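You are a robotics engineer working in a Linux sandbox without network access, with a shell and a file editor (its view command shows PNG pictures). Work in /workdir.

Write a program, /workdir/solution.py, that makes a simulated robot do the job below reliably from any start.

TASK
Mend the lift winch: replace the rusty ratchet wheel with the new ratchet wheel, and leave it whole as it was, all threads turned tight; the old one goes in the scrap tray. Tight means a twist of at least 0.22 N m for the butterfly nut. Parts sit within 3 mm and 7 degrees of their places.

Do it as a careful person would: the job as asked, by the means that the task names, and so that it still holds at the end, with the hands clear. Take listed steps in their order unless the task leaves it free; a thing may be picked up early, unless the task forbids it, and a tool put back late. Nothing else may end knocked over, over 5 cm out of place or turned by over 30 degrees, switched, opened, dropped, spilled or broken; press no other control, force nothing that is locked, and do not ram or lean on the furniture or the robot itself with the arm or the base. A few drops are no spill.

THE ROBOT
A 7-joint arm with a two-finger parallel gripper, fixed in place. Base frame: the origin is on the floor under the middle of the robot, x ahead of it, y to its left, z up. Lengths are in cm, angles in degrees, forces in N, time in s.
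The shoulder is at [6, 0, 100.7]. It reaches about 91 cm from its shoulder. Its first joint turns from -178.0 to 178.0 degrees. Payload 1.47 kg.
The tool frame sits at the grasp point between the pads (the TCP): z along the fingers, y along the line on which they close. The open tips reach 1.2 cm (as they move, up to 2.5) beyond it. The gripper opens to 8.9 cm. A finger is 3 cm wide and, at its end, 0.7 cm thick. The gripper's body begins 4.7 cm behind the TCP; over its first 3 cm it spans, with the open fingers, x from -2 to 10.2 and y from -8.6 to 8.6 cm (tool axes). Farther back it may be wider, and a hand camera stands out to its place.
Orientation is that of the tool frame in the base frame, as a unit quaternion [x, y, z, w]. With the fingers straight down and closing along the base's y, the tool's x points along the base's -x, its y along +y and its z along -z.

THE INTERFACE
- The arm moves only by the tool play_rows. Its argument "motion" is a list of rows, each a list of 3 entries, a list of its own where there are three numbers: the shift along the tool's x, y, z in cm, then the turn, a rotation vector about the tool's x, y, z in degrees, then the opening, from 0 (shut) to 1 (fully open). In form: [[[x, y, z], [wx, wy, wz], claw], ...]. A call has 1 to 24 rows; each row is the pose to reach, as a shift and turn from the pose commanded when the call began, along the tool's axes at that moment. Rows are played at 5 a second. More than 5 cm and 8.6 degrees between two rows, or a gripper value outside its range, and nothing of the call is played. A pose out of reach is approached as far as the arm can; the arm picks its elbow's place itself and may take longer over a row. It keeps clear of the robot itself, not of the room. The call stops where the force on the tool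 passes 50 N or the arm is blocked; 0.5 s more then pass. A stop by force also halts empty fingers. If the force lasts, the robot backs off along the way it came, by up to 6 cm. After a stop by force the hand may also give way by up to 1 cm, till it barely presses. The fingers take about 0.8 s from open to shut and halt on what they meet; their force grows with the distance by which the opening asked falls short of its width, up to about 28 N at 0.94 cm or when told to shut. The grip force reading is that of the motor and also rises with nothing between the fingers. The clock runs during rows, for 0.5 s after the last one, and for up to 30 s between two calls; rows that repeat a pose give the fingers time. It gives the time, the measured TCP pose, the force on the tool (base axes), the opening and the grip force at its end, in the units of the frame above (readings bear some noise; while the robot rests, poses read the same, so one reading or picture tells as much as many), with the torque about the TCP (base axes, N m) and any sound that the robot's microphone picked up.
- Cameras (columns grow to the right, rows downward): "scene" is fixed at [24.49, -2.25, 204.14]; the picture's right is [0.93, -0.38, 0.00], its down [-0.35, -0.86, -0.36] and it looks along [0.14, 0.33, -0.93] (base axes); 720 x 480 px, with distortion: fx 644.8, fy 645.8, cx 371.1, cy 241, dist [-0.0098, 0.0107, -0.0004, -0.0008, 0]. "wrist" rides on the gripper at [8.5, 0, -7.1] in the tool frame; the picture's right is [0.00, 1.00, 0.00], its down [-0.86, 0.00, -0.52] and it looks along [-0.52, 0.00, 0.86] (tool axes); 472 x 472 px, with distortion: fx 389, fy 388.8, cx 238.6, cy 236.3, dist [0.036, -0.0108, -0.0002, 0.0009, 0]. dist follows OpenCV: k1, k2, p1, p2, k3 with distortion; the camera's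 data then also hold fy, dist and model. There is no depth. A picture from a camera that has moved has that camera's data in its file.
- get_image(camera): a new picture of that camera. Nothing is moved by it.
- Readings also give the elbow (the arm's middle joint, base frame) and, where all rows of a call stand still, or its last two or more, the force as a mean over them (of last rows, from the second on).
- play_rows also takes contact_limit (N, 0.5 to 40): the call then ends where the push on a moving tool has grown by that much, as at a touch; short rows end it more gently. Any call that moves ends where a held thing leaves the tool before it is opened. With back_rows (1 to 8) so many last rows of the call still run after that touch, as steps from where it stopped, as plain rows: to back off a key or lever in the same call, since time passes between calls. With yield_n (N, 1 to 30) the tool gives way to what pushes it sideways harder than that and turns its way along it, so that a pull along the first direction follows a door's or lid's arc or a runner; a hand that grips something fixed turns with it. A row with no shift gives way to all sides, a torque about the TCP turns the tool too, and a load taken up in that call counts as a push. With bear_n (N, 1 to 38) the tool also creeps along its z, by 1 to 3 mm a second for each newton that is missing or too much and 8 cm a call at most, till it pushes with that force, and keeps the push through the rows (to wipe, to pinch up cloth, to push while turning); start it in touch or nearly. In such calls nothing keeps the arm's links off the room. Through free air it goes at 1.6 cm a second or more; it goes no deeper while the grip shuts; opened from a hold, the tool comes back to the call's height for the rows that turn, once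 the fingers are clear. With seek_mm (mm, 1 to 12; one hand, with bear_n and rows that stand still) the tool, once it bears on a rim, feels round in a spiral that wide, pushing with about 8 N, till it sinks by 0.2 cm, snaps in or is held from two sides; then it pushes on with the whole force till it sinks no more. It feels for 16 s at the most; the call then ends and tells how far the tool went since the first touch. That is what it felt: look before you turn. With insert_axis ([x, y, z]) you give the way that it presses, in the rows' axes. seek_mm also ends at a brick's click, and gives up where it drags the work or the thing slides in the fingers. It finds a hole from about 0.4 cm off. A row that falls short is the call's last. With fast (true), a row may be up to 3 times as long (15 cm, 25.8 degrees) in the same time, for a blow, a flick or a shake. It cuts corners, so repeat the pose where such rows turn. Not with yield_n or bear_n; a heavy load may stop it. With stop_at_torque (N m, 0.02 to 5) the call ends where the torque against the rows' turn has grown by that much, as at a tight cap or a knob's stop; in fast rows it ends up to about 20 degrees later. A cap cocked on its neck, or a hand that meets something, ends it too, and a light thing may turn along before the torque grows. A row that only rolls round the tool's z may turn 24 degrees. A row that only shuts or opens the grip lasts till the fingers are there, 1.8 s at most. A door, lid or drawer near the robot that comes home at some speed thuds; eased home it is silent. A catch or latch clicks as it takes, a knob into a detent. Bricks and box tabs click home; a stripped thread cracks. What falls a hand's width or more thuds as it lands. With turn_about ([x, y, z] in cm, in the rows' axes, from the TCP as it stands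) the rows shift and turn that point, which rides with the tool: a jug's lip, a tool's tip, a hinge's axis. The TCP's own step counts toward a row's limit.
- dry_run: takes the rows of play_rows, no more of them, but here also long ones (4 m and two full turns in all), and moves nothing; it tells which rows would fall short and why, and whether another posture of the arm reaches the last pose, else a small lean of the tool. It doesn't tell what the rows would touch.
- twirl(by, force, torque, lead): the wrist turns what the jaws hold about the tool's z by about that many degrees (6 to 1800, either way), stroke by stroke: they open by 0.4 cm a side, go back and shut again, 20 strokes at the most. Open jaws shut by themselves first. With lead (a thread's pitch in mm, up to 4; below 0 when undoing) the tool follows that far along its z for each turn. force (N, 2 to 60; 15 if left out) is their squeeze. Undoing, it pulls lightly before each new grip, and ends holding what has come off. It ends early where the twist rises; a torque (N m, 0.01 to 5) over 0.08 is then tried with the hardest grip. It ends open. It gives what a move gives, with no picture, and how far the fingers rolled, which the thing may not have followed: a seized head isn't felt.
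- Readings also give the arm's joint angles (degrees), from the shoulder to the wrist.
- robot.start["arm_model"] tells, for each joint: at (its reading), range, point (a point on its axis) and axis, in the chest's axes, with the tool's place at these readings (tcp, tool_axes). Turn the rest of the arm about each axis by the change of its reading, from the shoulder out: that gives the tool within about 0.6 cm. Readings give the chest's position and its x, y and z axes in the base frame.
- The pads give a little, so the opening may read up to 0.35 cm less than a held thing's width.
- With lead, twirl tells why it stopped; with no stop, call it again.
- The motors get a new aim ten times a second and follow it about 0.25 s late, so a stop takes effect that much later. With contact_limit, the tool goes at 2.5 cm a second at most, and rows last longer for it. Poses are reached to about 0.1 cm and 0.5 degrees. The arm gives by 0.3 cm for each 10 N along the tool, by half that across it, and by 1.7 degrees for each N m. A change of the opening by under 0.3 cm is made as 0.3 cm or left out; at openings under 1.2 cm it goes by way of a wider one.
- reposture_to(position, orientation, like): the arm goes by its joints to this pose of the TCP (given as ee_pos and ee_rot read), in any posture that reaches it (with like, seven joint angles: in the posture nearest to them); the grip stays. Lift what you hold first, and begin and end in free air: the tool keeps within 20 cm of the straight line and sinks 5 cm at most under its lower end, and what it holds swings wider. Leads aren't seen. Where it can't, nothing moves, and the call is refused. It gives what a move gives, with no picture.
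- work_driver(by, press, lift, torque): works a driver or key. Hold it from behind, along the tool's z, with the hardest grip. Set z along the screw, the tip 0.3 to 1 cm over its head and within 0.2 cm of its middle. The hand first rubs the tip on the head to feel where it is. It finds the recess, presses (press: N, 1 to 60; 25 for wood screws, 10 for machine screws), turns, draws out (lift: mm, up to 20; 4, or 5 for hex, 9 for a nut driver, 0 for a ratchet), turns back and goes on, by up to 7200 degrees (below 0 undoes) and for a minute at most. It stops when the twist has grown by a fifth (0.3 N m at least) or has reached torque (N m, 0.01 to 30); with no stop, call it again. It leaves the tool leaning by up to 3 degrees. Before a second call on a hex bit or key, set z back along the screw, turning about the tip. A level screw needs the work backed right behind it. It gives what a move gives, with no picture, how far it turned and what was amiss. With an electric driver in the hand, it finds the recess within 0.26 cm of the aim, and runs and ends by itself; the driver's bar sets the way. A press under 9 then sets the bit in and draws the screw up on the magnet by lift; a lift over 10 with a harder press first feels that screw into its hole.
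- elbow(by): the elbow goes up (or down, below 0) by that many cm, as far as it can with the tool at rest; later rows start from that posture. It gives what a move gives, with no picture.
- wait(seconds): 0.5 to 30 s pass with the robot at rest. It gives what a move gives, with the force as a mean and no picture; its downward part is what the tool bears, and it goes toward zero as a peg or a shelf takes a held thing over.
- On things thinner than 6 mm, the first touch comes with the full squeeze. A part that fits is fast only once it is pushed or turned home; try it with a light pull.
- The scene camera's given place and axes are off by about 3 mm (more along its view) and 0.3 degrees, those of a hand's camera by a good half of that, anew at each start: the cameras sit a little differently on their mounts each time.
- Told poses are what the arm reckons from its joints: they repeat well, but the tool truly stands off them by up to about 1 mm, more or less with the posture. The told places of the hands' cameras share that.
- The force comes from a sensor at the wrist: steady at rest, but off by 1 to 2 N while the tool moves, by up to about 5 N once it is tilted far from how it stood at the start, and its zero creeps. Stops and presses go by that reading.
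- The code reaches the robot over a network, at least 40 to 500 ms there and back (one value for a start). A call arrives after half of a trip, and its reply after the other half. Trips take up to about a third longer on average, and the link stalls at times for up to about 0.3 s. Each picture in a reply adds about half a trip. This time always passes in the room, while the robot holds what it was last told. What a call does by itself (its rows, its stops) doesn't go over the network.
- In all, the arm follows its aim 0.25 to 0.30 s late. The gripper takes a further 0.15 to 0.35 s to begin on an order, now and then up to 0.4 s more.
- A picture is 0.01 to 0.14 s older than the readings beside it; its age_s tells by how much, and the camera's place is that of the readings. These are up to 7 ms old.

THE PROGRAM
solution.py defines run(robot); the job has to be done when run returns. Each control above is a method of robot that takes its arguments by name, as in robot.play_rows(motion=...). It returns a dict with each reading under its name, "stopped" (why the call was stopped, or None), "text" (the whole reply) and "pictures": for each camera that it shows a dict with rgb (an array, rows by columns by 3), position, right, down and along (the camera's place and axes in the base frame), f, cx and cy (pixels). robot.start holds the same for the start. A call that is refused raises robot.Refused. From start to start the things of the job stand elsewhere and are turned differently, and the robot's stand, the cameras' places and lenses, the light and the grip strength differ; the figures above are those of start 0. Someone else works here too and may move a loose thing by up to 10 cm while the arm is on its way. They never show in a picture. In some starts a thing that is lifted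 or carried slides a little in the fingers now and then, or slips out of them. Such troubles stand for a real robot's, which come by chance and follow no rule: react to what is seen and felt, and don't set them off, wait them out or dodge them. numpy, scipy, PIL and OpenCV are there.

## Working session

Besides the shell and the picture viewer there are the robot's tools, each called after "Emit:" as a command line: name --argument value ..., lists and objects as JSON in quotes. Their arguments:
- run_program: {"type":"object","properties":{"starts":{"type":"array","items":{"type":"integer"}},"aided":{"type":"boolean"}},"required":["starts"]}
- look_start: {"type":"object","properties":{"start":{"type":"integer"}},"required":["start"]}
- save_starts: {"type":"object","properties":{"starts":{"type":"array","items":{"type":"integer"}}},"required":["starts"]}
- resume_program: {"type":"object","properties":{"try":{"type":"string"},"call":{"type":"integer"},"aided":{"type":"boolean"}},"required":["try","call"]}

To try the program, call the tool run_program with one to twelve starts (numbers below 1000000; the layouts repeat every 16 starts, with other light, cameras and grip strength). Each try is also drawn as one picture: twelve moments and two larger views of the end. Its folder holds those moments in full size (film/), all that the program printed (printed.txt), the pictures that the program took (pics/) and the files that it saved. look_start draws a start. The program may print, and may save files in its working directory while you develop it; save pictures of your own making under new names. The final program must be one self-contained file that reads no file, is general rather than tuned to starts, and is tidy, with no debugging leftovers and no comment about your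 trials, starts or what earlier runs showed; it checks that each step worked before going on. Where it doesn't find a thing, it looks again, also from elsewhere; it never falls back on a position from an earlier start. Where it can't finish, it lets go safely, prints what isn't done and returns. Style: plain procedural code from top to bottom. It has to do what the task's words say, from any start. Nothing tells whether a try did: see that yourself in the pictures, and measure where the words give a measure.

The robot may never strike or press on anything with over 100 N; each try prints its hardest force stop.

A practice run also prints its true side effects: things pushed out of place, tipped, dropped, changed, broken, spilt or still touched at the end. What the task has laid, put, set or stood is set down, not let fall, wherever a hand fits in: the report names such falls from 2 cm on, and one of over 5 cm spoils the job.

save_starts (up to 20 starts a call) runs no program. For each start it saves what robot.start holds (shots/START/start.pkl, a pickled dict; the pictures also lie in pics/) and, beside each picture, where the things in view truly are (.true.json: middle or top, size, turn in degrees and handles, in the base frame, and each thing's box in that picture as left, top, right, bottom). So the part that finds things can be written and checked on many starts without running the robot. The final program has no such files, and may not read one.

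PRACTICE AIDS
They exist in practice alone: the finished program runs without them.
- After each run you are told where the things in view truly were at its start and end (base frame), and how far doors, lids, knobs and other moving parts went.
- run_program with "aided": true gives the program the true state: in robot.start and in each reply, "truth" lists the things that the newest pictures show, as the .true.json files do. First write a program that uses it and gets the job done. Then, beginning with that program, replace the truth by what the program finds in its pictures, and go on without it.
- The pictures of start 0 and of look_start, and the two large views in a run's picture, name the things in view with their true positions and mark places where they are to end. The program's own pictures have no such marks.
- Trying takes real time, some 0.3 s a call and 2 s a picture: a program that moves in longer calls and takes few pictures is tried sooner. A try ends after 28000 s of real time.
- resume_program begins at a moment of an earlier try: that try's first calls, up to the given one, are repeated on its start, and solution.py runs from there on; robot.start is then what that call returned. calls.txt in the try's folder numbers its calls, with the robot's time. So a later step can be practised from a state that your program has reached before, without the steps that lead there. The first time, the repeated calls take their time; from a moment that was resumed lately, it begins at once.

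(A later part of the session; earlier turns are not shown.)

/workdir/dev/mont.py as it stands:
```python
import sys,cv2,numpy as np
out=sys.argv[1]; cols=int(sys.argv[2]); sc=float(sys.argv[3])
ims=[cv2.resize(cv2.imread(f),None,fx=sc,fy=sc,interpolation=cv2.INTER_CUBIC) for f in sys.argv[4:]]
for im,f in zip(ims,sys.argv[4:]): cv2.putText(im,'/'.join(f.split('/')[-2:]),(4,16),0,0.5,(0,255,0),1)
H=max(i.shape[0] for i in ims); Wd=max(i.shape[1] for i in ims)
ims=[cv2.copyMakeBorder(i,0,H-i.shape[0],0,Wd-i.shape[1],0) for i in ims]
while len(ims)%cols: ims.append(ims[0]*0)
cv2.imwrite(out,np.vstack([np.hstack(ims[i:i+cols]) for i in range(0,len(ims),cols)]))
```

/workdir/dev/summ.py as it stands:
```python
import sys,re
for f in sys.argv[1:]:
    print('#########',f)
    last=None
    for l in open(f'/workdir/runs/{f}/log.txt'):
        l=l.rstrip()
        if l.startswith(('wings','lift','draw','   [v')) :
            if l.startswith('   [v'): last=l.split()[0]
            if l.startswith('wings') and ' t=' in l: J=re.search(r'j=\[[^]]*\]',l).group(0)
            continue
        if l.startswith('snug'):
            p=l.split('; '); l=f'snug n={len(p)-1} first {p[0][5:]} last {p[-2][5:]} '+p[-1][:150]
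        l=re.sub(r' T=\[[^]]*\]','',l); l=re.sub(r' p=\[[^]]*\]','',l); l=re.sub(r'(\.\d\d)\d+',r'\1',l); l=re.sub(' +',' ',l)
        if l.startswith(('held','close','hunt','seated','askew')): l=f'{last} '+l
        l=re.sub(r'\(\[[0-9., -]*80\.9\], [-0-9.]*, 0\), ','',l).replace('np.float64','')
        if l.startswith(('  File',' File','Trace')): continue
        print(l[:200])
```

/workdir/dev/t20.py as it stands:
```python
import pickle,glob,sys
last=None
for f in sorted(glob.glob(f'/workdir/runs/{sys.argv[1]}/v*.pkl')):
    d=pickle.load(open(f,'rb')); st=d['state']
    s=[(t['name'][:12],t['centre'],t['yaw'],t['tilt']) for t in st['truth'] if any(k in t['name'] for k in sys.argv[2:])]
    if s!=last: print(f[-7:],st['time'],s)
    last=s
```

```bash
cd /workdir/dev; python3 summ.py 022_start127 | grep -v "^still\|^snug\|\] hunt" | sed -n '/remove ratchet guard/,$p' | cut -c1-185 | head -24; for s in 129 122 123 120; do echo == $s; python3 t20.py 022_start$s leaflet | cut -c1-120; grep "DROP\|^push" ../runs/022_start$s/log.txt | cut -c1-100; done; python3 summ.py 022_start125 | grep -A12 "install guard's nut" | cut -c1-220;  grep snug ../runs/022_start125/log.txt | cut -c1-420
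```

```text
===== remove ratchet guard 344.9
DROP ratchet guard [-0. -0. 10.6] plain 354.8
Beginning the step anew: the ratchet guard slipped out of the fingers.
[v16] askew ratchet guard [64.88 1.93 78.93] ypr [-66.4 0. -17.2] 0.97 [([65.8, 0.5, 79.8], -66.0, 18)]
pinch ratchet guard [64.46 3.6 80.77] ypr [-66.4 0. 180. ] 5.81 in hand [ 3.32 -0.24 0.17] [0.5 9.8] -9 [0. 0. 1.]
[v17] close ratchet guard 4 [64.85 1.91 78.92] ypr [-66.5 0.1 -18. ] 0.96 [([65.8, 0.5, 79.8], -66.0, 18)]
DROP ratchet guard [-30.1 3.2 14. ] pinch 400.4
 !! 407.0 heard: thud, thud
Beginning the step anew: the ratchet guard slipped out of the fingers.
[v20] askew ratchet guard [64. 27.15 72.16] ypr [-72.1 -47.4 68.7] 0.11 [([27.2, 42.0, 0.9], -159.0, 180)]
[v23] askew ratchet guard [64.79 23.4 75.24] ypr [ 84.5 -61.2 -82.2] 0.14 [([27.2, 42.0, 0.9], -159.0, 180)]
[v26] askew ratchet guard [61.04 26.87 74.95] ypr [ -62.3 -69.2 -113.3] 0.12 [([27.2, 42.0, 0.9], -159.0, 180)]
[v29] askew ratchet guard [60.71 25.1 76.41] ypr [-96.7 53.7 -81.3] 0.17 [([27.2, 42.0, 0.9], -159.0, 180)]
[v32] askew ratchet guard [63.38 27.87 71.06] ypr [-41.1 -64.2 35.6] 0.2 [([27.2, 42.0, 0.9], -159.0, 180)]
[v35] askew ratchet guard [61.68 25.74 77.45] ypr [112.1 47.6 113.4] 0.18 [([27.2, 42.0, 0.9], -159.0, 180)]
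[v38] askew ratchet guard [70.86 -7.13 76.76] ypr [-90.3 -2.6 104.3] 0.29 [([27.2, 42.0, 0.9], -159.0, 180)]
[v41] askew ratchet guard [71. -8.98 76.28] ypr [-90.2 0.1 100.6] 0.3 [([27.2, 42.0, 0.9], -159.0, 180)]
[v44] askew ratchet guard [ 80.54 -29.63 78.29] ypr [-101.7 -8.7 -61.4] 0.52 [([27.2, 42.0, 0.9], -159.0, 180)]
pinch ratchet guard [ 79.31 -29.74 82.42] ypr [-123.6 -37.8 -140.8] 1.9 in hand [-1.85 -0.74 3.73] [ 0. 61.3] 54 [-0.5 0.06 0.87]
[v45] close ratchet guard 4 [ 80.71 -30.06 77.73] ypr [-101.4 -8.2 -62.4] 0.53 [([27.2, 42.0, 0.9], -159.0, 180)]
no grip ratchet guard True t=565.0 yaw=-122.7 F=[-0.2,-1.4,0.5] op=3.48 j=[17,84,-67,60,29,35,98]
Beginning the step anew: the fingers missed the ratchet guard.
eased [23.3, 76.5, -67.8, 72.8, 28.9, 32.4, 92.4] t=575.2 yaw=-122.8 F=[0.2,0.5,0.0] op=3.48 j=[-22,46,-2,47,1,86,99]
[v48] askew ratchet guard [ 70.98 -12.47 76.87] ypr [ 88.2 10.7 -98.6] 0.3 [([27.2, 42.0, 0.9], -159.0, 180)]
== 129
v01.pkl 10.2 [('leaflet', [75.2, 41.9, 87.3], -36.0, 0)]
v12.pkl 220.4 [('leaflet', [74.9, 39.1, 87.3], -30.0, 0)]
v22.pkl 450.2 []
v23.pkl 475.1 [('leaflet', [74.9, 39.1, 87.3], -30.0, 0)]
v32.pkl 552.6 []
v33.pkl 566.0 [('leaflet', [74.9, 39.1, 87.3], -30.0, 0)]
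DROP crank [-5.8  6.7 11.4] plain 165.3
DROP ratchet guard [-2.3  2.7 10.9] plain 367.0
DROP ratchet guard [-8.  -0.6 16.7] pinch 407.0
DROP new wheel [-17.1   3.    8.3] plain 496.6
DROP guard's nut [13.1  3.1 10.3] plain 587.1
DROP crank [-17.2   8.7   6. ] plain 752.7
DROP crank's nut [-13.7   8.9   9.9] plain 854.6
== 122
v01.pkl 11.7 [('leaflet', [82.7, -8.1, 87.3], -90.0, 0)]
v23.pkl 448.1 [('leaflet', [83.2, -8.2, 87.3], -90.0, 0)]
v54.pkl 742.5 []
v55.pkl 746.4 [('leaflet', [83.2, -8.2, 87.3], -90.0, 0)]
v61.pkl 799.1 []
v62.pkl 805.1 [('leaflet', [83.2, -8.2, 87.3], -90.0, 0)]
DROP crank's nut [-13.4   6.2   9.6] plain 146.5
DROP crank [0.  0.  9.2] plain 199.2
DROP ratchet guard [-19.    1.8   9.8] plain 372.9
DROP rusty wheel [-1.1  1.3 10.7] plain 442.1
DROP rusty wheel [-1.2  8.6  7.9] plain 474.5
DROP guard's nut [-0.9  7.5  9.2] plain 587.5
DROP guard's nut [-1.2  6.7  9.2] plain 629.5
push guard's nut [ 3.21 11.48  3.35] ypr [ 22.3 -30.  180. ] [-2.79 11.54  3.35] ypr [ 22.3 -30.  18
DROP crank [-11.6  -3.9   8.3] plain 960.9
DROP crank's nut [-1.2  1.3 11.4] plain 1026.8
== 123
v01.pkl 9.8 [('leaflet', [65.4, 56.9, 87.3], -48.0, 0)]
v35.pkl 642.7 [('leaflet', [65.7, 57.1, 87.3], -48.0, 0)]
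v39.pkl 684.3 [('leaflet', [65.9, 57.2, 87.3], -49.0, 0)]
DROP new wheel [-10.    8.3  10.6] plain 346.9
DROP new wheel [0. 0. 4.] plain 393.2
DROP ratchet guard [-29.5   5.8   7.8] plain 411.9
DROP ratchet guard [-27.7   4.8   7.9] plain 443.0
DROP crank [-7.7  6.7 11.6] plain 635.7
DROP crank [-9.6 16.4 13.9] pinch 677.8
== 120
v01.pkl 12.6 [('leaflet', [75.5, 49.1, 87.3], -32.0, 0)]
v08.pkl 199.1 [('leaflet', [75.7, 49.3, 87.3], -33.0, 0)]
v12.pkl 252.7 []
v17.pkl 433.7 [('leaflet', [75.7, 49.3, 87.3], -33.0, 0)]
v18.pkl 465.7 []
v19.pkl 495.0 [('leaflet', [75.7, 49.3, 87.3], -33.0, 0)]
v32.pkl 620.9 []
v34.pkl 645.8 [('leaflet', [75.7, 49.3, 87.3], -33.0, 0)]
v37.pkl 686.0 []
v40.pkl 720.8 [('leaflet', [75.7, 49.3, 87.3], -33.0, 0)]
v48.pkl 936.2 []
v49.pkl 953.2 [('leaflet', [75.7, 49.3, 87.3], -33.0, 0)]
DROP crank [-3.5  4.  11. ] plain 191.8
DROP crank [-34.8   4.2  13.1] pinch 236.0
DROP rusty wheel [ 0.  -0.   6.6] plain 486.0
DROP rusty wheel [-0.1 -0.  10.5] plain 523.3
DROP ratchet guard [-27.4  -0.5   8.5] plain 633.0
DROP ratchet guard [-27.4   0.4   8.5] plain 708.2
===== install guard's nut 505.8
[v30] close guard's nut 0 [37.28 51.15 74.02] ypr [-48.4 0. 0. ] 0.9 [([37.2, 51.3, 75.0], 132.0, 0), ([31.8, 55.9, 75.0], -44.0, 0)]
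feel guard's nut 0 [0. 0. 0.] 0.11 err [ 0.03 -0.01] t=529.7 yaw=111.9 F=[0.4,-0.7,0.3] op=0.41 j=[28,35,18,90,-12,56,-63] [([51.4, 40.7, 81.9], 112.0, 0), ([31.8, 55.9, 75.0], -44.0, 0)]
takes True -0.11 t=534.5 yaw=-28.2 F=[-2.3,-2.7,-3.5] op=0.41 j=[47,34,-7,90,5,56,67] [([51.3, 40.6, 81.7], -28.0, 0), ([31.8, 55.9, 75.0], -44.0, 0)]
snug n=16 first -0.06 38.3 last 0.43 16.9 t=643.9 yaw=16.6 F=[-1.0,-2.0,2.3] op=0.44 j=[49,35,-10,91,7,55,21] [([31.8, 5
[v32] seated guard's nut [-0. -0.09 0.09] ypr [ 0.7 -0.1 0.4] 0.79 [([31.8, 55.9, 75.0], -44.0, 0)]
===== install crank 646.2
[v33] close crank 0 [40.96 56.6 74.34] ypr [-45.6 -12.8 0. ] 0.81 [([37.3, 60.4, 76.5], -45.0, 13)]
[v34] held crank was [ 3.89 -0. 3.67] ypr [ 0. -0. -180.] now [3.97 0.08 3.54] ypr [ 0.3 0.4 -180. ] 0.83 [([45.5, 57.7, 89.5], -45.0, 0)]
feel crank 0 [0. 0. 0.] 2.4 err [ 0.09 -0.07] t=668.2 yaw=-45.2 F=[2.5,-2.0,-2.3] op=1.78 j=[64,34,-18,89,12,59,88] [([44.9, 47.1, 85.8], -45.0, 0)]
[v35] held crank was [ 3.97 -0. 3.54] ypr [ 0. 0.4 -180. ] now [4. 0.06 3.54] ypr [ 0.2 0.4 180. ] 0.82 [([44.9, 47.1, 85.8], -45.0, 0)]
feel crank 1 [ 0.04 -0.04 0. ] 0.09 err [ 0.06 -0.05] t=673.9 yaw=-45.2 F=[2.2,-2.1,-2.1] op=1.78 j=[63,36,-17,90,12,56,87] [([44.8, 47.1, 83.5], -45.0, 0)]
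[v36] seated crank [ 0. -0.02 0.12] ypr [-0. 0.1 0.2] 0.79 [([44.8, 47.2, 83.4], -45.0, 2)]
snug -0.06 38.3; snug 0.11 37.3; snug 0.1 35.7; snug 0.12 34.2; snug 0.09 32.8; snug 0.12 31.4; snug 0.14 29.8; snug 0.17 28.5; snug 0.2 27.0; snug 0.24 25.5; snug 0.24 23.9; snug 0.3 22.4; snug 0.34 21.2; snug 0.32 19.5; snug 0.39 18.1; snug 0.43 16.9; t=643.9 p=[51.38,40.55,83.72] yaw=16.6 F=[-1.0,-2.0,2.3] T=[0.07,0.11,0.34] op=0.44 j=[49,35,-10,91,7,55,21] [([51.3, 40.6, 80.9], 17.0, 0), ([31.8, 55.9, 75.0], -44.
snug -0.11 -43.0; snug 0.13 -43.7; snug 0.16 -45.1; snug 0.17 -46.8; snug 0.17 -48.3; snug 0.2 -49.8; snug 0.23 -50.9; snug 0.22 -52.5; snug 0.24 -54.2; snug 0.26 -55.7; snug 0.29 -57.0; snug 0.31 -58.6; snug 0.31 -60.1; snug 0.33 -61.5; snug 0.31 -63.1; snug 0.31 -64.6; snug 0.62 -65.6; t=907.4 p=[48.12,43.8,86.61] yaw=-65.6 F=[0.5,-0.9,0.3] T=[0.08,0.03,0.58] op=0.44 j=[68,35,-28,90,18,60,101] [([51.3, 40.6, 80.9],
```

```bash
cd /workdir/dev; python3 summ.py 022_start129 | sed -n '/===== remove crank /,/remove guard/p' | cut -c1-200; awk -F't=' '{split($2,a," "); if (a[1]>190 && a[1]<225) print}' ../runs/022_start129/plays.txt | cut -c1-190;  python3 mont.py v.png 4 0.8 ../runs/022_start129/v09.jpg ../runs/022_start129/v10.jpg ../runs/022_start129/v11.jpg ../runs/022_start129/v12.jpg
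```

```text
===== remove crank 154.0
DROP crank [-5.8 6.7 11.4] plain 165.3
 !! 169.0 heard: thud
Beginning the step anew: the crank slipped out of the fingers.
[v08] hunt crank [56.6 53.96 74.33] ypr [-55.3 -12.8 -0. ] 0.43 [([54.3, 57.8, 75.4], -80.0, 92)]
[v09] hunt crank None 0.0 [([54.3, 57.8, 75.4], -80.0, 92)]
[v10] hunt crank [57.47 53.44 74.33] ypr [-53.3 -12.8 0. ] 0.29 [([54.3, 57.8, 75.4], -80.0, 92)]
[v10] askew crank [58.44 53.93 75.81] ypr [-80.2 -2.8 92.5] 0.84 [([54.3, 57.8, 75.4], -80.0, 92)]
pinch crank [51.87 62.38 77.07] ypr [-170.2 25. 180. ] 2.24 in hand [ 0.76 -0. 1.79] [0. 8.1] -4 [ 0. -0. 1.]
[v11] close crank 4 [58.43 53.94 75.8 ] ypr [-80.2 -2.6 92.8] 0.83 [([54.3, 57.8, 75.4], -80.0, 92)]
[v12] held crank was [-4.01 -9.45 3.29] ypr [ -91.2 2.5 -112.6] now [-2.64 -9.49 5.29] ypr [ -91. 1.6 -141.3] 0.73 [([41.6, 49.4, 82.9], 68.0, 21)]
still free 0 0
lay crank True -0.02 [([41.1, 49.6, 76.9], 68.0, 12)]
===== remove guard's nut 226.9
11 {} t=192.3 p=[51.91,62.41,83.06] yaw=-170.0 F=[0.3,-0.7,0.0] T=[0.12,0.07,0.03] op=3.85 j=[49,65,21,47,-45,58,-114] err=[ 0.04  0.03 -0.01] load=None []
1 {} t=194.1 p=[51.88,62.36,82.64] yaw=-170.3 F=[0.0,-0.4,0.6] T=[0.08,0.04,0.01] op=3.85 j=[49,64,21,49,-45,57,-112] err=[ 0.01 -0.03  0.07] load=None []
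14 {'contact_limit': 4} t=197.5 p=[51.86,62.44,77.08] yaw=-170.3 F=[0.1,-0.2,0.2] T=[0.04,0.05,0.0] op=3.85 j=[49,70,19,48,-46,53,-110] err=[-0.01  0.05  0.01] load=None []
1 {} t=199.1 p=[51.85,62.44,77.06] yaw=-170.3 F=[0.1,-0.4,0.3] T=[0.06,0.05,0.0] op=2.27 j=[50,70,19,48,-46,53,-110] err=[-0.02  0.05 -0.01] load=None ['mean force: [0.19, -0.38, 0.2]']
3 {} t=200.3 p=[51.85,62.44,77.06] yaw=-170.3 F=[0.1,-0.3,0.2] T=[0.04,0.07,-0.01] op=2.27 j=[50,70,19,48,-46,53,-110] err=[-0.02  0.05 -0.01] load=crank ['mean force: [0.13, -0.41, 0.22]']
13 {'contact_limit': 9} t=203.5 p=[51.88,62.44,82.62] yaw=-170.5 F=[0.5,-0.5,-2.4] T=[0.2,0.13,0.03] op=2.27 j=[49,64,21,49,-45,57,-113] err=[0.01 0.05 0.05] load=crank []
12 {} t=207.8 p=[50.89,61.16,98.98] yaw=-170.2 F=[0.2,-0.5,-1.9] T=[0.19,0.12,0.02] op=2.27 j=[51,55,23,39,-40,74,-121] err=[-0.07  0.01 -0.03] load=crank []
24 {} t=213.4 p=[43.07,52.0,98.96] yaw=57.7 F=[0.1,-0.3,-2.6] T=[-0.01,-0.07,0.03] op=2.27 j=[28,18,27,102,5,39,-11] err=[ 0.04 -0.07 -0.05] load=crank []
24 {} t=218.8 p=[37.47,45.65,90.84] yaw=-36.3 F=[0.1,-0.2,-2.0] T=[0.0,0.16,-0.02] op=2.27 j=[66,26,12,107,-68,78,141] err=[ 0.04  0.01 -0.03] load=crank []
5 {} t=220.4 p=[37.43,45.66,84.04] yaw=-36.2 F=[-0.2,-0.2,-2.1] T=[0.0,0.12,0.01] op=2.27 j=[67,34,10,106,-72,75,148] err=[-0.    0.02 -0.05] load=crank []
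6 {} t=222.7 p=[37.9,45.32,81.99] yaw=-27.9 F=[0.0,-0.4,-2.3] T=[-0.03,0.11,0.0] op=2.27 j=[50,26,15,114,-57,48,131] err=[ 0.04 -0.01  0.02] load=crank []
```

View /workdir/dev/v.png

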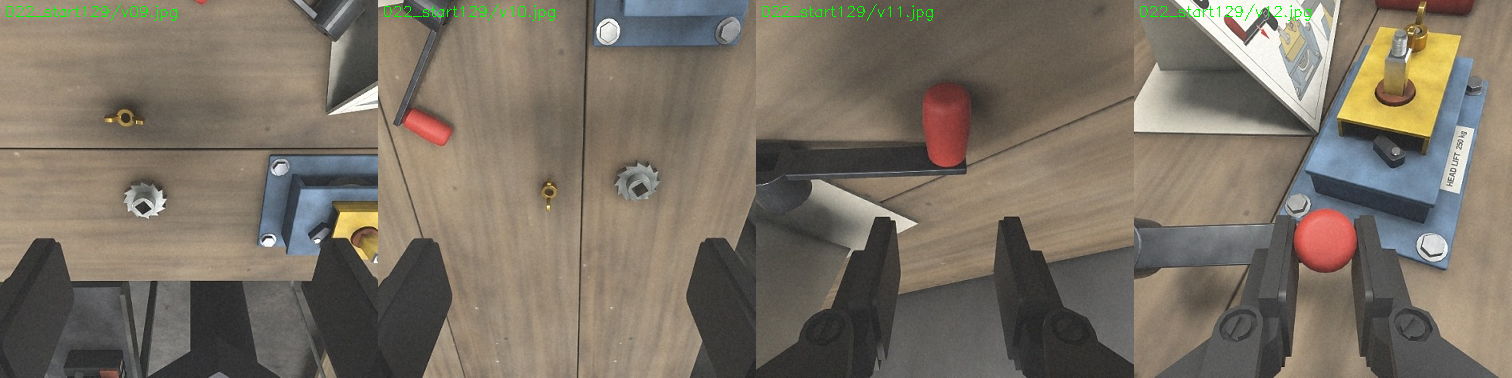

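```bash
cd /workdir/dev && ls && wc -l core.py models.py find.py motion.py job.py && cat mk.py
```

```text
core.py
dbg.py
debug.py
drop.py
e1.py
e2.py
e3.py
e4.py
e5.py
e6.py
e7.py
ed.py
find.py
fix0.pkl
h.py
heldrows.pkl
helds.pkl
job.py
mk.py
models.py
mont.py
motion.py
old
scenes0.png
scenes1.png
scenes2.png
scenes3.png
sol.py
summ.py
t10.py
t11.py
t12.py
t13.py
t14.py
t15.py
t16.py
t17.py
t18.py
t19.py
t20.py
t21.py
t22.py
t23.py
t24.py
t25.py
t26.py
t5.py
t8.py
t9.py
tl.py
v.png
v2.png
v3.png
  290 core.py
  155 models.py
  160 find.py
  249 motion.py
  953 job.py
 1807 total
import sys,re
final='final' in sys.argv
extra=[a for a in sys.argv[1:] if a.endswith('.py')]
s=''.join(open('/workdir/dev/'+f).read() for f in ['core.py','models.py','find.py','motion.py','job.py'])
if final: s=re.sub(r'(?m)^ *#DBG.*\n','',s)
else: s=s.replace('#DBG ','')+''.join(open('/workdir/dev/'+f).read() for f in ['debug.py']+extra)
open('/workdir/solution.py','w').write(s)
open('/workdir/dev/sol.py','w').write(s)
```

```bash
cd /workdir/dev && cat job.py
```

```text
# ---------------------------------------------------------------- getting to know the bench
# The table's map is a grid of cells in the winch's frame.

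CELL = 0.5
GRID = (200, 120)
CELLS = lattice(CELL * np.arange(GRID[0]) - 55, CELL * np.arange(GRID[1]) - 25, [0])
FLAT = [1, 1, 0, 0, 0, 8]  # how far a guessed pose may be off, for a thing that stands on the table
FREE = [1, 1, 1, 8, 8, 8]  # the same for one that lies any way up


def cells_of(job, points):
    """The rows and columns of the table's map under some points."""
    index = np.round((at(inv(job.winch), points) - CELLS[0])[..., :2] / CELL).astype(int)
    return tuple(np.moveaxis(np.clip(index, 0, np.array(GRID) - 1), -1, 0))


def grown(mask, by):
    size = 2 * round(by / CELL) + 1
    return cv2.dilate(mask.astype(np.uint8), cv2.getStructuringElement(cv2.MORPH_ELLIPSE, (size, size))) > 0


def filled(mask):
    """The convex hull of a mask."""
    if not mask.any():
        return mask
    return cv2.fillConvexPoly(np.zeros(GRID, np.uint8), cv2.convexHull(cv2.findNonZero(mask.astype(np.uint8))), 1) > 0


def cells_under(job, points):
    mask = np.zeros(GRID, bool)
    mask[cells_of(job, points)] = True
    return filled(mask)


def cells_showing(job, view, colour):
    cells = at(job.winch, CELLS)
    near = np.linalg.norm(cells - view['camera'][:3, 3], axis=1) < view['focal'][0] / 3.5
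    return (near & (shows(view, colour, cells) > 0)).reshape(GRID)


def look(job):
    """A picture from the hand's camera. What it shows of the bare table goes into the map."""
    picture = job.robot.get_image(camera='wrist')['pictures']['wrist']
    job.view = make_view(picture, job.fix, moved(fingers(job.reading['opening']), tool_now(job))['solids'])
    #DBG log_look(job, picture)
    if job.tint is not None:
        paint(job.view, job.tint)
        job.table |= cells_showing(job, job.view, 'table') & ~job.behind
    return job.view


def find_winch(job, whole):
    """Finds the winch roughly, in the scene camera or from around the robot, and then from right above."""
    heights = np.arange(job.aim[2, 3] - 56, job.aim[2, 3] - 14, 2)
    home = raised(job.aim, 3)
    for swing in (0, 40, -40, 80, -80, 0):
        turn = np.clip(bearing(home) + swing, -100, 100) - bearing(home)
        glide(job, way(job, job.aim, pose(SHOULDER, turn) @ pose(-SHOULDER) @ home), WIDEST)
        frame, merit = spot_winch(make_view(job.robot.get_image(camera='scene')['pictures']['scene']), whole, heights)
        if merit < 0.45:
            frame, merit = spot_winch(look(job), whole, heights)
        #DBG print('rough winch', show(frame), merit)
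        if merit > 0.45:
            over = frame @ hand([0, 0, 32], 90)
            for goal in (raised(over, max(job.aim[2, 3] - over[2, 3], 0)), over):
                glide(job, way(job, job.aim, in_reach(goal)))
            raise_elbow(job)
            frame, merit = spot_winch(look(job), whole, frame[2, 3] + np.arange(-8, 9, 2), frame)
            #DBG print('near winch', show(frame), merit)
            if merit > 0.5:
                job.winch = frame
                return
    raise Trouble("the winch can't be seen")


def measure_winch(job, whole, views, height_slack):
    """Fits the winch and the camera's place on the hand to views from all round the spindle."""
    for reaches in ((10, 7, 5, 3), (4, 2.5, 1.5, 1.5)):
        job.winch, edges = fit(views, whole.shape, job.winch, [1, 1, height_slack, 0, 0, 3], reaches,
                               camera_slack=[0.3, 0.3, 0.3, 0.5, 0.5, 0.5])
    job.fix = inv(views[0]['told']) @ views[0]['camera']
    #DBG print('winch', show(job.winch), edges, 'fix', show(job.fix))
    if edges < 0.4:
        raise Trouble("the winch can't be measured")
    for part in job.things:
        if part.mounted:
            part.frame = job.winch @ part.seat


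def shift_winch(job, shift):
    """Corrects the place of the winch and of all that is on it."""
    job.winch = pose(shift) @ job.winch
    for part in job.things:
        if part.mounted:
            part.frame = pose(shift) @ part.frame


def map_bench(job, views):
    """Maps the bare table, and the card that leans back behind the winch."""
    job.tint = tint_beside(views, job.winch)
    paper = np.zeros(GRID, bool)
    for view in views:
        paint(view, job.tint)
        job.table |= cells_showing(job, view, 'table')
        paper |= cells_showing(job, view, 'paper')
    paper &= ~job.table & (CELLS[:, 1] > 8).reshape(GRID)
    count, labels, sizes, _ = cv2.connectedComponentsWithStats(paper.astype(np.uint8))
    card = filled(np.isin(labels, [k for k in range(1, count) if sizes[k, cv2.CC_STAT_AREA] * CELL ** 2 > 40]))
    depth = CELL * np.cumsum(card, axis=1)
    job.behind = grown(depth > 0, 0.5)
    job.table &= ~job.behind
    points = (CELLS + np.outer(np.minimum(2 * depth, 27), Z)).reshape(*GRID, 3)
    job.card = at(job.winch, points[::3][card[::3] & (depth[::3] < 16)])
    #DBG log_map(job, 'map', card)


def survey(job):
    """Finds and measures the winch, maps the bench, and finds the new wheel and the tray."""
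    whole = make_winch([job.guard, job.crank, job.guard_nut, job.crank_nut])
    find_winch(job, whole)
    views = []
    for heading, height in ((225, 30), (180, 19), (90, 19), (0, 19), (-45, 30)):
        glide(job, way(job, job.aim, in_reach(job.winch @ hand([0, 0, height], heading))))
        views.append(look(job))
    measure_winch(job, whole, views, 1)
    map_bench(job, views)
    read_wings(job, job.crank_nut, views)
    feel_height(job, job.crank_nut)
    measure_winch(job, whole, views, 0)
    for nut in (job.crank_nut, job.guard_nut):
        read_wings(job, nut, views)
    for loose in (job.new_wheel, job.tray):
        frame, merit = max((find_upright(job, view, loose) for view in views), key=merit_of)
        #DBG print(loose.name, show(frame), merit)
        loose.frame, loose.last_seen = frame if merit > 0.6 else None, job.winch[:3, 3]
        if loose.frame is None:
            hunt(job, loose)


def feel_height(job, nut):
    """Touches a seated nut's hub, which tells the winch's height."""
    touches = [nut.frame @ hand([0, 0, NUT_TOUCH], heading) for heading in (0, 180)]
    touch = touches[handiest(job, touches, 1.3, nut)]
    travel(job, raised(touch, 2.2), 1.3)
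    if not creep(job, raised(touch, -1.2), 3.5, 0.15) or abs(job.aim[2, 3] - touch[2, 3]) > 1.1:
        raise Trouble("the winch isn't as high as it looks")
    #DBG print('felt', tool_now(job)[2, 3] - touch[2, 3])
    shift_winch(job, (tool_now(job) - touch)[2, 3] * Z)
    glide(job, [raised(job.aim, 1.5)])


def read_wings(job, nut, views, rise=0.0):
    """Measures how a nut stands on its thread, and tells whether it's there."""
    seat = raised(job.winch @ nut.seat, rise)
    frame, edges = max((fit(views, nut.shape, seat @ pose(yaw=yaw), [0.05, 0.05, 0.3, 0, 0, 10], (4, 2.5, 1.5))
                        for yaw in range(0, 180, 12)), key=merit_of)
    #DBG print('read wings', nut.name, show(inv(seat) @ frame), round(edges, 2))
    nut.frame = pose(seat[:3, 3], yaw_of(frame))
    return edges > 0.35


# ---------------------------------------------------------------- choosing a grip
# A grip is the tool's pose in the part's frame, the part's width between the pads and the way by which
# the hand backs out. It is plain if the part can be put on the winch in it.

TILTS = np.array([hand([0, 0, 0], 0, pitch) @ pose(roll=roll)
                  for pitch in range(-65, 26, 5) for roll in range(-45, 46, 15)])


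def best_tilt(part, held, width):
    """How best to set a held part down: the hand's tilt, how far the part stays over the table when the
    fingers touch it first, and a cost that counts this and the lean that is left."""
    level_out = part.upright @ inv(held)
    tilts = np.vstack([[pose(yaw=-yaw_of(level_out)) @ level_out], TILTS])
    ups = tilts[:, 2, :3].T
    heights, lowest = hand_corners(width) @ ups, (at(held, part.body) @ ups).min(axis=0)
    gaps = np.maximum(lowest - heights[:16].min(axis=0), 0)
    leans = np.degrees(np.arccos(np.clip(level_out[2, :3] @ ups, -1, 1)))
    teetering = 15 * (leans > 38) + 12 * ((leans > 66) & (leans < 87)) + 25 * np.abs(ups[1]) * (leans > 66)
    costs = leans + teetering + 8 * gaps
    costs += 200 * ((gaps > 1.4) | (heights[16:].min(axis=0) < lowest - gaps - 0.05))
    return tilts[costs.argmin()], gaps[costs.argmin()], costs.min()


def jaw_poses(part, middle, axis):
    """Ways to aim the hand at a point of a part so that it closes about along an axis, each with its swing off it."""
    for across in np.outer((1, -1), part.frame[:3, :3] @ axis):
        slope = np.degrees(np.arcsin(np.clip(across[2], -1, 1)))
        heading = np.degrees(np.arctan2(across[1], across[0])) + 90
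        rolls = [roll for roll in sorted({np.clip(-round(slope, -1), -40, 40), 0}) if abs(roll + slope) <= 25]
        for swing, pitch, roll in lattice((0, -18, 18, -36, 36), (-45, -35, -25, -12, 0, 12, 25, 33), rolls):
            jaws = pose(at(part.frame, middle), heading + swing, roll=roll) @ hand([0, 0, 0], 0, pitch)
            if overreach(jaws @ pose(-2 * Z)) <= 0:
                yield jaws, abs(swing)


def pinches(job, part):
    """The ways in which the pads could close on a part as it lies: cost, tool pose and width."""
    for middle, axis, width in part.pinches:
        corners, tip, flimsy = hand_corners(width), tip_depth(width), width < 0.35
        for jaws, swing in jaw_poses(part, middle, axis):
            for aside, _, depth in lattice((-1.1, -0.7, 0, 0.7, 1.1), [0], (0.3, 0.45, 0.7, 1.2)):
                tool = jaws @ pose([aside, 0, depth - tip])
                held, room = inv(tool) @ part.frame, at(tool, corners)[:, 2].min() - job.winch[2, 3]
                x, y, z = at(held, part.body).T
                between = (np.abs(x) < 1.7) & (np.abs(y) < width / 2 + 3) & (z < tip + 0.1)
                bulge = abs(np.abs(y[between]).max(initial=0) - width / 2)
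                if room > -0.1 and bulge < 0.45 and z.min() > -4:
                    hold = 20 * min(1.5 - abs(aside), depth, 0.8) - 10 * bulge - 1.5 * swing - 30 * flimsy
                    strain = 0.1 * (180 - lean_of(tool)) + 0.3 * max(abs(wrist_turn(tool)) - 140, 0)
                    yield max(best_tilt(part, held, width)[2], 10) + strain - hold - 20 * min(room, 0.2), tool, width


def has_missed(job, tool):
    """Whether the fingers have already missed a part in much the same pose."""
    return any(shift < 1.3 and angle < 20 for shift, angle in (apart(tool, miss) for miss in job.misses))


def best_pinch(job, part):
    """The grip by which a part that lies askew, hemmed in or far off is best taken to stand it up, if any."""
    points, solids, body = obstacles(job, part), solids_of(known(job, part)), at(part.frame, part.body)
    for cost, tool, width in sorted(pinches(job, part), key=lambda pinch: pinch[0]):
        corners = at(tool, np.vstack([hand_corners(width), hand_corners(width + ROOM)]))
        boxes, jaws = hand_boxes(width + ROOM, width), hand_boxes(width + ROOM, width + ROOM)
        if has_missed(job, tool) or clearance(points, tool, boxes) < 0.05 or inside(corners, solids).any():
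            continue
        for back in (unit(Z - tool[2, 1] * tool[:3, 1]), -tool[:3, 2]):
            path = [(pose(min(far, 6) * back + max(far - 6, 0) * Z) @ tool, 0.08 * min(far, 6)) for far in range(1, 14)]
            if all(clearance(points, step, boxes) > room and clearance(body, step, jaws) > 0.2 for step, room in path):
                #DBG print('pinch', part.name, show(tool), width, 'in hand', at(inv(tool) @ part.frame, part.middle).round(2), np.round(best_tilt(part, inv(tool) @ part.frame, width)[1:], 1), round(cost), back)
                return SimpleNamespace(tool=inv(part.frame) @ tool, width=width, back=back, plain=False)
    #DBG print('pinch', part.name, 'none')
    return None


def choose_grip(job, part):
    """Settles on a plain grip if the part stands upright within reach and with room round it,
    else on a pinch, or on none."""
    tools = [part.frame @ grip for grip in part.grips]
    best = handiest(job, tools, part.width + ROOM, part)
    part.grip = SimpleNamespace(tool=part.grips[best], width=part.width, back=Z, plain=True)
    upright = min(lean_of(part.frame), lean_of(part.frame @ inv(part.upright))) < 12
    roomy = clearance(obstacles(job, part), tools[best], hand_boxes(part.width + ROOM, part.width)) > 0.1
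    easy = upright and roomy and overreach(raised(tools[best], 2)) < 0.5 and not has_missed(job, tools[best])
    if part.pinches and not part.mounted and not easy:
        part.grip = best_pinch(job, part)


# ---------------------------------------------------------------- finding loose things

def known(job, but):
    """The shapes, poses and colours of all the things that have been found, but for one."""
    out = [(job.base, job.winch, 'blue')] + [(t.shape, t.frame, t.spots[0][0]) for t in others(job, but)]
    return out + ([(job.load.shape, tool_now(job) @ job.load.held, job.load.spots[0][0])] if job.load else [])


def solids_of(things):
    return [planes for shape, frame, _ in things for planes in moved(shape, frame)['solids']]


def unclaimed(job, loose, places):
    """Which of the places aren't taken by another thing of the same kind."""
    twins = [at(t.frame, t.middle) for t in others(job, loose) if t.size == loose.size]
    return np.all([np.linalg.norm(places - twin, axis=-1) > 1.8 for twin in twins + [SHOULDER]], axis=0)


def vetted(job, loose, found):
    return found if found[0] is not None and unclaimed(job, loose, at(found[0], loose.middle)) else (None, 0.0)


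def find_upright(job, view, loose):
    """Searches one view for a thing that stands on the table."""
    off_winch = np.any(np.abs(CELLS) > [8.5, 6, 0], axis=1)
    places = at(job.winch, CELLS[(grown(job.table, 1 + 0.7 * loose.size) & ~job.behind).ravel() & off_winch])
    places = places[unclaimed(job, loose, places)]
    return vetted(job, loose, search_upright([view], loose, places, FLAT, known(job, loose)))


def find_askew(job, views, loose, guesses):
    """Searches several views for a thing that lies any way up, on the table, on the winch or near the guesses."""
    near_winch = np.all(np.abs(CELLS) < [11, 9, 1], axis=1)
    on_bench = grown(filled(job.table) & ~job.behind, 1 + 0.7 * loose.size).ravel() | near_winch
    levels = [CELLS[on_bench if z < loose.size else near_winch] + z * Z for z in np.arange(0.7, 14, 0.5)]
    places, colour, things = at(job.winch, np.vstack(levels)), loose.spots[0][0], known(job, loose)
    sightings = np.sum([shows(view, colour, places) for view in views], axis=0)
    places = places[(sightings > 1) & unclaimed(job, loose, places)]
    solids, alike = solids_of(things), solids_of([other for other in things if other[2] == colour])
    refuted, plain = np.zeros((2, len(places)), bool)
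    for view in views:
        eye, pixels = view['camera'][:3, 3], project(view, places)
< truncated lines 293-622 >
...        lose(part, fallen=True)
                raise Lost(f"the {part.name} isn't in the tray")
            return
    raise Trouble(f"the {part.name} can't be laid in the tray")


# ---------------------------------------------------------------- putting parts on

def thread_takes(job, nut):
    """Turns the nut in the hand a little way in and pulls lightly; tells whether its thread holds it."""
    start = job.aim
    play(job, roll_rows(raised(start, -0.08), -140, 12, 0), stop_at_torque=0.15)
    turned = job.aim
    held = creep(job, raised(turned, 0.9), 5, 0.15)
    #DBG print('takes', held, round(job.aim[2, 3] - turned[2, 3], 2), brief(job), truth_of(job, nut))
    if not held:
        play(job, roll_rows(job.aim, abs(wrap(yaw_of(start) - yaw_of(turned))), 12, 0))
    return held


def feel_in(job, part, seat):
    """Lowers the part in the hand onto its seat, a nut onto its thread, and tells whether it has gone on.
    Where it catches, it follows the side push or tries a little to one side."""
    tries = [radius * spin(angle * Z) @ X for radius, step in ((0.1, 90), (0.19, 45)) for angle in range(0, 360, step)]
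    centre = shift = np.zeros(3)
    glide(job, way(job, job.aim, raised(seat @ inv(part.held), part.entry + 1.0), 2))
    job.free_force = np.array(job.reading['wrist_force'])
    for attempt in range(24):
        goal = pose(shift) @ seat @ inv(part.held)
        creep(job, raised(goal, min(job.aim[2, 3] - goal[2, 3] + 0.3, part.entry + 0.9)), 15, 0.3)
        creep(job, raised(goal, -0.4), 4 if part.threaded else 7, 0.3)
        gap, push = tool_now(job)[2, 3] - goal[2, 3], side_push(job)
        #DBG print('feel', part.name, attempt, shift.round(2), round(gap, 2), 'err', (tool_now(job) - goal)[:2, 3].round(2), brief(job), truth_of(job, part))
        if part.threaded:
            if (gap < 0.15 or attempt % 5 == 4) and thread_takes(job, part):
                return True
        else:
            if gap > 0.15 and attempt % 4 == 0:
                measure_load(job, look(job))
                gap = (tool_now(job) @ part.held)[2, 3] - seat[2, 3]
            if gap < 0.15:
                return True
        if np.linalg.norm(push) > 1.3:
            shift = shift + push * np.clip(0.022, 0.05 / np.linalg.norm(push), 0.1 / np.linalg.norm(push))
            centre = shift if gap < part.entry - 0.3 else centre
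        elif tries:
            shift = centre + job.winch[:3, :3] @ tries.pop(0)
        else:
            break
    return not part.threaded and gap < part.entry - 1.0


def put_on(job, part):
    """Brings the part in the hand over its seat, lowers it there and lets go. A nut is started on its thread."""
    seats = [job.winch @ part.seat @ pose(yaw=turn) for turn in range(0, 360, part.period)]
    seat = seats[handiest(job, [seat @ inv(part.held) for seat in seats], part.width + ROOM)]
    if part.threaded:
        seat = pose(at(seat, THREAD * Z), bearing(seat) + 70 + yaw_of(part.held))
    over = raised(seat, part.clear + 1.2)
    travel(job, back_door(job, over @ inv(part.held)))
    doubtful = not measure_load(job, look(job)) and not part.regripped
    if doubtful or lean_of(seat @ inv(part.held) @ inv(job.aim)) > 15:
        part.regripped = True
        park(job, part)
        raise Lost(f"the {part.name} doesn't sit well in the fingers")
    glide(job, way(job, job.aim, over @ inv(part.held), 1.8))
    if not feel_in(job, part, seat):
        creep(job, raised(job.aim, 2), 15)
        park(job, part)
        raise Lost(f"the {part.name} doesn't go on")
    part.frame = pose(seat[:3, 3], yaw_of(job.aim @ part.held))
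    job.load, part.mounted, part.fallen = None, True, False
    set_opening(job, 1.3 if part.threaded else part.width + ROOM)


def check_seated(job, part):
    """Looks whether a part sits on its seat."""
    part.frame = pose((job.winch @ part.seat)[:3, 3], yaw_of(part.frame))
    glide(job, way(job, job.aim, raised(job.aim, 7), 3.5))
    view, cover = look(job), moved(job.base, job.winch)['solids']
    frame, edges = max((fit([view], part.shape, raised(part.frame, rise), [0.1, 0.1, 0.5, 2, 2, 3], cover=cover)
                        for rise in (0, 0.5, 1.0, 1.8)), key=merit_of)
    #DBG print('seated', part.name, show(inv(part.frame) @ frame), round(edges, 2), truth_of(job, part))
    shift, angle = apart(frame, part.frame)
    if edges < 0.4 or shift > 0.45 or angle > 5:
        lose(part, fallen=True)
        raise Lost(f"the {part.name} isn't on its seat")


# ---------------------------------------------------------------- the butterfly nuts

NUT_TOUCH = 3.62  # the TCP's height over a nut's foot when the finger tips touch its hub
THREAD = 0.76  # how far a nut rises from its seat until it comes off
PITCH = 0.125
TIGHT = 0.33  # the 0.22 N m asked for, and a margin for the wrist's reading


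def roll_rows(tool, angle, step, opening):
    """Rows that turn the hand about the upright by an angle, anticlockwise from above."""
    count = max(int(np.ceil(abs(angle) / step)), 1)
    return [(tool @ pose(yaw=-a), opening) for a in np.linspace(0, angle, count + 1)[1:]]


def turn_left(job, sense):
    """How far the wrist has still to go in a stroke."""
    return 90 - sense * wrist_turn(job.aim)


def rise_of(job, nut):
    return nut.frame[2, 3] - (job.winch @ nut.seat)[2, 3]


def grip_wings(job, nut, sense):
    """Lets go, winds the wrist back and grips the wings anew, just over the hub."""
    for _ in range(3):
        heading = bearing(nut.frame) + sense * (wrap(sense * (yaw_of(nut.frame) - bearing(nut.frame)) + 50, 180) - 50)
        goal = hand(nut.frame[:3, 3] + (NUT_TOUCH + 0.13) * Z, heading)
        rows = []
        if apart(job.aim, goal)[0] > 0.5 or lean_of(job.aim) < 179:
            set_opening(job, 1.3)
            travel(job, raised(goal, 1.6), 1.3)
        else:
            up = hand(goal[:3, 3] + 1.4 * Z, yaw_of(job.aim))
            rows = [(job.aim, 1.3), (up, 1.3)]
            rows += roll_rows(up, heading - bearing(up) - wrist_turn(up), 23.9, 1.3)
        if job.reading['elbow'][2] < job.elbow_top - 2.5:
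            play(job, rows)
            raise_elbow(job)
            job.elbow_top, rows = job.reading['elbow'][2], []
        stopped = play(job, rows + [(raised(goal, 1.4), 1.3), (raised(goal, 0.5), 1.3), (goal, 1.3), (goal, 0)])
        push = job.reading['wrist_force'][2] - job.free_force[2]
        #DBG print('wings', nut.name, round(rise_of(job, nut), 2), nut.frame[:2, 3].round(2), brief(job))
        if not stopped and abs(job.reading['opening'] - nut.width) < 0.2 and push < 14:
            if push > 3:
                nut.frame = raised(nut.frame, 0.03 * push)
                play(job, [(raised(goal, 0.03 * push), 0)])
            return
        set_opening(job, 2.2)
        glide(job, way(job, job.aim, raised(goal, 6), 3))
        if not read_wings(job, nut, [look(job)], rise_of(job, nut)):
            break
    lose(nut, fallen=True)
    raise Lost(f"the {nut.name} isn't on its thread")


def turn_nut(job, nut, angle, step, **options):
    """Turns the gripped nut, anticlockwise from above, and follows its thread. Tells whether it was stopped.
    In a long stroke the nut draws the hand round its true axis, which corrects the winch's place."""
    before, start = yaw_of(job.aim), tool_now(job)
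    stopped = play(job, roll_rows(job.aim, angle, step, 0), **options)
    turned = angle + wrap(yaw_of(job.aim) - before - angle)
    rise = np.clip(rise_of(job, nut) + PITCH * turned / 360, 0, THREAD + 0.1)
    if abs(turned) > 150 and rise < THREAD - 0.05:
        shift_winch(job, 0.6 * ((start + tool_now(job)) / 2 - nut.frame)[:3, 3] * [1, 1, 0])
    nut.frame = pose(at(job.winch @ nut.seat, rise * Z), yaw_of(job.aim))
    return stopped


def start_strokes(job, nut):
    """Brings the open fingers over a nut; gives the torque that the wrist reads with nothing to turn."""
    if apart(job.aim, nut.frame)[0] > 5:
        travel(job, hand(nut.frame[:3, 3] + (NUT_TOUCH + 1.8) * Z, yaw_of(job.aim)), 1.3)
    job.free_force, torque = rest(job)
    job.elbow_top = job.reading['elbow'][2]
    return torque[2]


def unscrew(job, nut):
    """Turns a nut up its thread until it lifts off, and keeps hold of it. One that has only just
    caught on the thread is first run in a little, or it would jam."""
    start_strokes(job, nut)
    if rise_of(job, nut) > THREAD - 0.25:
        grip_wings(job, nut, -1)
        turn_nut(job, nut, -100, 9, stop_at_torque=0.12)
    for stroke in range(24):
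        grip_wings(job, nut, 1)
        if stroke == 0:
            turn_nut(job, nut, 36, 6)
        turn_nut(job, nut, turn_left(job, 1), 23.9, stop_at_torque=0.3)
        gripped = job.aim
        if rise_of(job, nut) > THREAD - 0.05 and not creep(job, raised(gripped, 0.9), 4, 0.15):
            job.load, nut.mounted, nut.held = nut, False, centred(nut, inv(gripped) @ nut.frame)
            return
    raise Trouble(f"the {nut.name} doesn't come off")


def snug_up(job, nut, zero):
    """Turns on in small steps until the nut stands hard against its seat; tells whether it does."""
    for _ in range(36):
        #DBG print('snug', round(job.reading['torque'][2] - zero, 2), round(yaw_of(tool_now(job)), 1), end='; ')
        if job.reading['torque'][2] - zero > TIGHT and rest(job)[1][2] - zero > TIGHT:
            #DBG print(brief(job), truth_of(job, nut))
            return True
        turn_nut(job, nut, -1.5, 1.5)
    return False


def tighten(job, nut):
    """Turns a nut down its thread until it's tight."""
    zero = start_strokes(job, nut)
    for _ in range(22):
        grip_wings(job, nut, -1)
        near = rise_of(job, nut) < 0.16
        stopped = turn_nut(job, nut, -turn_left(job, -1), 9 if near else 23.9, stop_at_torque=0.12 if near else 0.25)
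        seating = (stopped and near) or abs(job.reading['torque'][2] - zero) > 0.09
        if seating and snug_up(job, nut, zero):
            set_opening(job, 1.3)
            return
    raise Trouble(f"the {nut.name} doesn't get tight")


# ---------------------------------------------------------------- the job

def locate(job, part):
    """Finds a part anew, unless it's on its seat, and settles how to grip it."""
    ease_arm(job)
    if not part.mounted:
        hunt(job, part)
        note_seat(job, part)
    if part.mounted:
        choose_grip(job, part)


def take(job, part):
    """Takes a part from the bench, or from the winch and off it."""
    if part.grip is None:
        push_free(job, part)
    aloft = part.grip.plain and part.frame[2, 3] > job.winch[2, 3] + 3
    if part.mounted and part.threaded:
        unscrew(job, part)
    else:
        close_on(job, part)
        lift(job, part, job.winch[2, 3] + 10.5 - part.frame[2, 3] if aloft else 2 if part.grip.plain else 5.5)
    if aloft:
        glide(job, way(job, job.aim, back_door(job, job.aim), 1.8))


def put_aside(job, part):
    """Whether a part lies where it can stay."""
    if part is job.rusty_wheel:
        return in_tray(job, part) and not (part.dropped and part.grip)
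    room = bench_room(job, part)[0][cells_of(job, at(part.frame, part.body))].min()
    return room > 2 and not part.fallen and part.grip and part.grip.plain


def remove(job, part):
    """Takes a part off the winch: the rusty wheel goes into the tray, the others onto the table."""
    locate(job, part)
    if not put_aside(job, part):
        take(job, part)
        (scrap if part is job.rusty_wheel else park)(job, part)


def install(job, part):
    """Puts a part onto the winch; a nut is turned tight. A part that has to be pinched is first stood up."""
    locate(job, part)
    if not part.mounted:
        take(job, part)
        if not part.grip.plain:
            park(job, part)
            raise Lost(f'the {part.name} had to be stood up first')
        put_on(job, part)
    if part.threaded:
        tighten(job, part)
    check_seated(job, part)


def see_through(job, step, part):
    """Does a step, and begins it anew where the part gets away. Where the part lies hemmed in, the winch's
    topmost part comes off to make room, and goes back on if the winch is being built up."""
    for _ in range(20):
        try:
            return step(job, part)
        except Lost as why:
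            print(f'Beginning the step anew: {why}.')
        except Hemmed as why:
            top = next((other for other in job.things if other.mounted), None)
            if top is None:
                raise
            print(f'Taking the {top.name} off, since {why}.')
            for other in (top, part):
                see_through(job, remove, other)
            if step is install:
                see_through(job, install, top)
    raise Trouble(f'the {part.name} keeps getting away')


def withdraw(job):
    """Lays down what the hand still holds and takes the hand clear."""
    try:
        if job.load and not job.load.mounted:
            park(job, job.load)
    except (Trouble, Lost, job.robot.Refused):
        if job.load:
            job.load = None
            creep(job, raised(job.aim, -20), 4, 0.5)
    job.load = None
    set_opening(job, min(job.reading['opening'] + ROOM, WIDEST))
    if job.winch is not None:
        clear = in_reach(raised(job.aim, max(job.winch[2, 3] + 28 - job.aim[2, 3], 0)))
        play(job, [(tool, job.opening) for tool in way(job, job.aim, clear)])


def new_job(robot):
    job = SimpleNamespace(robot=robot, reading=robot.start, opening=robot.start['opening'], load=None, misses=[],
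                          fix=np.eye(4), tint=None, table=np.zeros(GRID, bool), card=np.zeros((0, 3)),
                          winch=None, base=base_shape(), crank=make_crank(), guard=make_guard(), tray=make_tray(),
                          crank_nut=make_nut("crank's nut", [0, 0, 8.8]), rusty_wheel=make_wheel('rusty wheel', 'rust'),
                          guard_nut=make_nut("guard's nut", [4.6, 0, 5.9]), new_wheel=make_wheel('new wheel', 'grey'))
    job.aim = tool_now(job)
    job.things = [job.crank_nut, job.crank, job.guard_nut, job.guard, job.rusty_wheel, job.new_wheel, job.tray]
    for part in job.things[:5]:
        part.mounted = True
    return job


def run(robot):
    job = new_job(robot)
    steps = [(remove, part) for part in (job.crank_nut, job.crank, job.guard_nut, job.guard, job.rusty_wheel)]
    steps += [(install, part) for part in (job.new_wheel, job.guard, job.guard_nut, job.crank, job.crank_nut)]
    try:
        survey(job)
        while steps:
            #DBG print('=====', steps[0][0].__name__, steps[0][1].name, job.reading['time'])
            see_through(job, *steps[0])
            steps.pop(0)
        print('The new wheel is in, the rusty one is in the tray, and both nuts are tight.')
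    except (Trouble, robot.Refused) as why:
        #DBG traceback.print_exc(file=LOG)
        left = ', '.join(f'{step.__name__} the {part.name}' for step, part in steps)
        print(f'Stopped: {why}. Not done: {left}.')
    withdraw(job)
```

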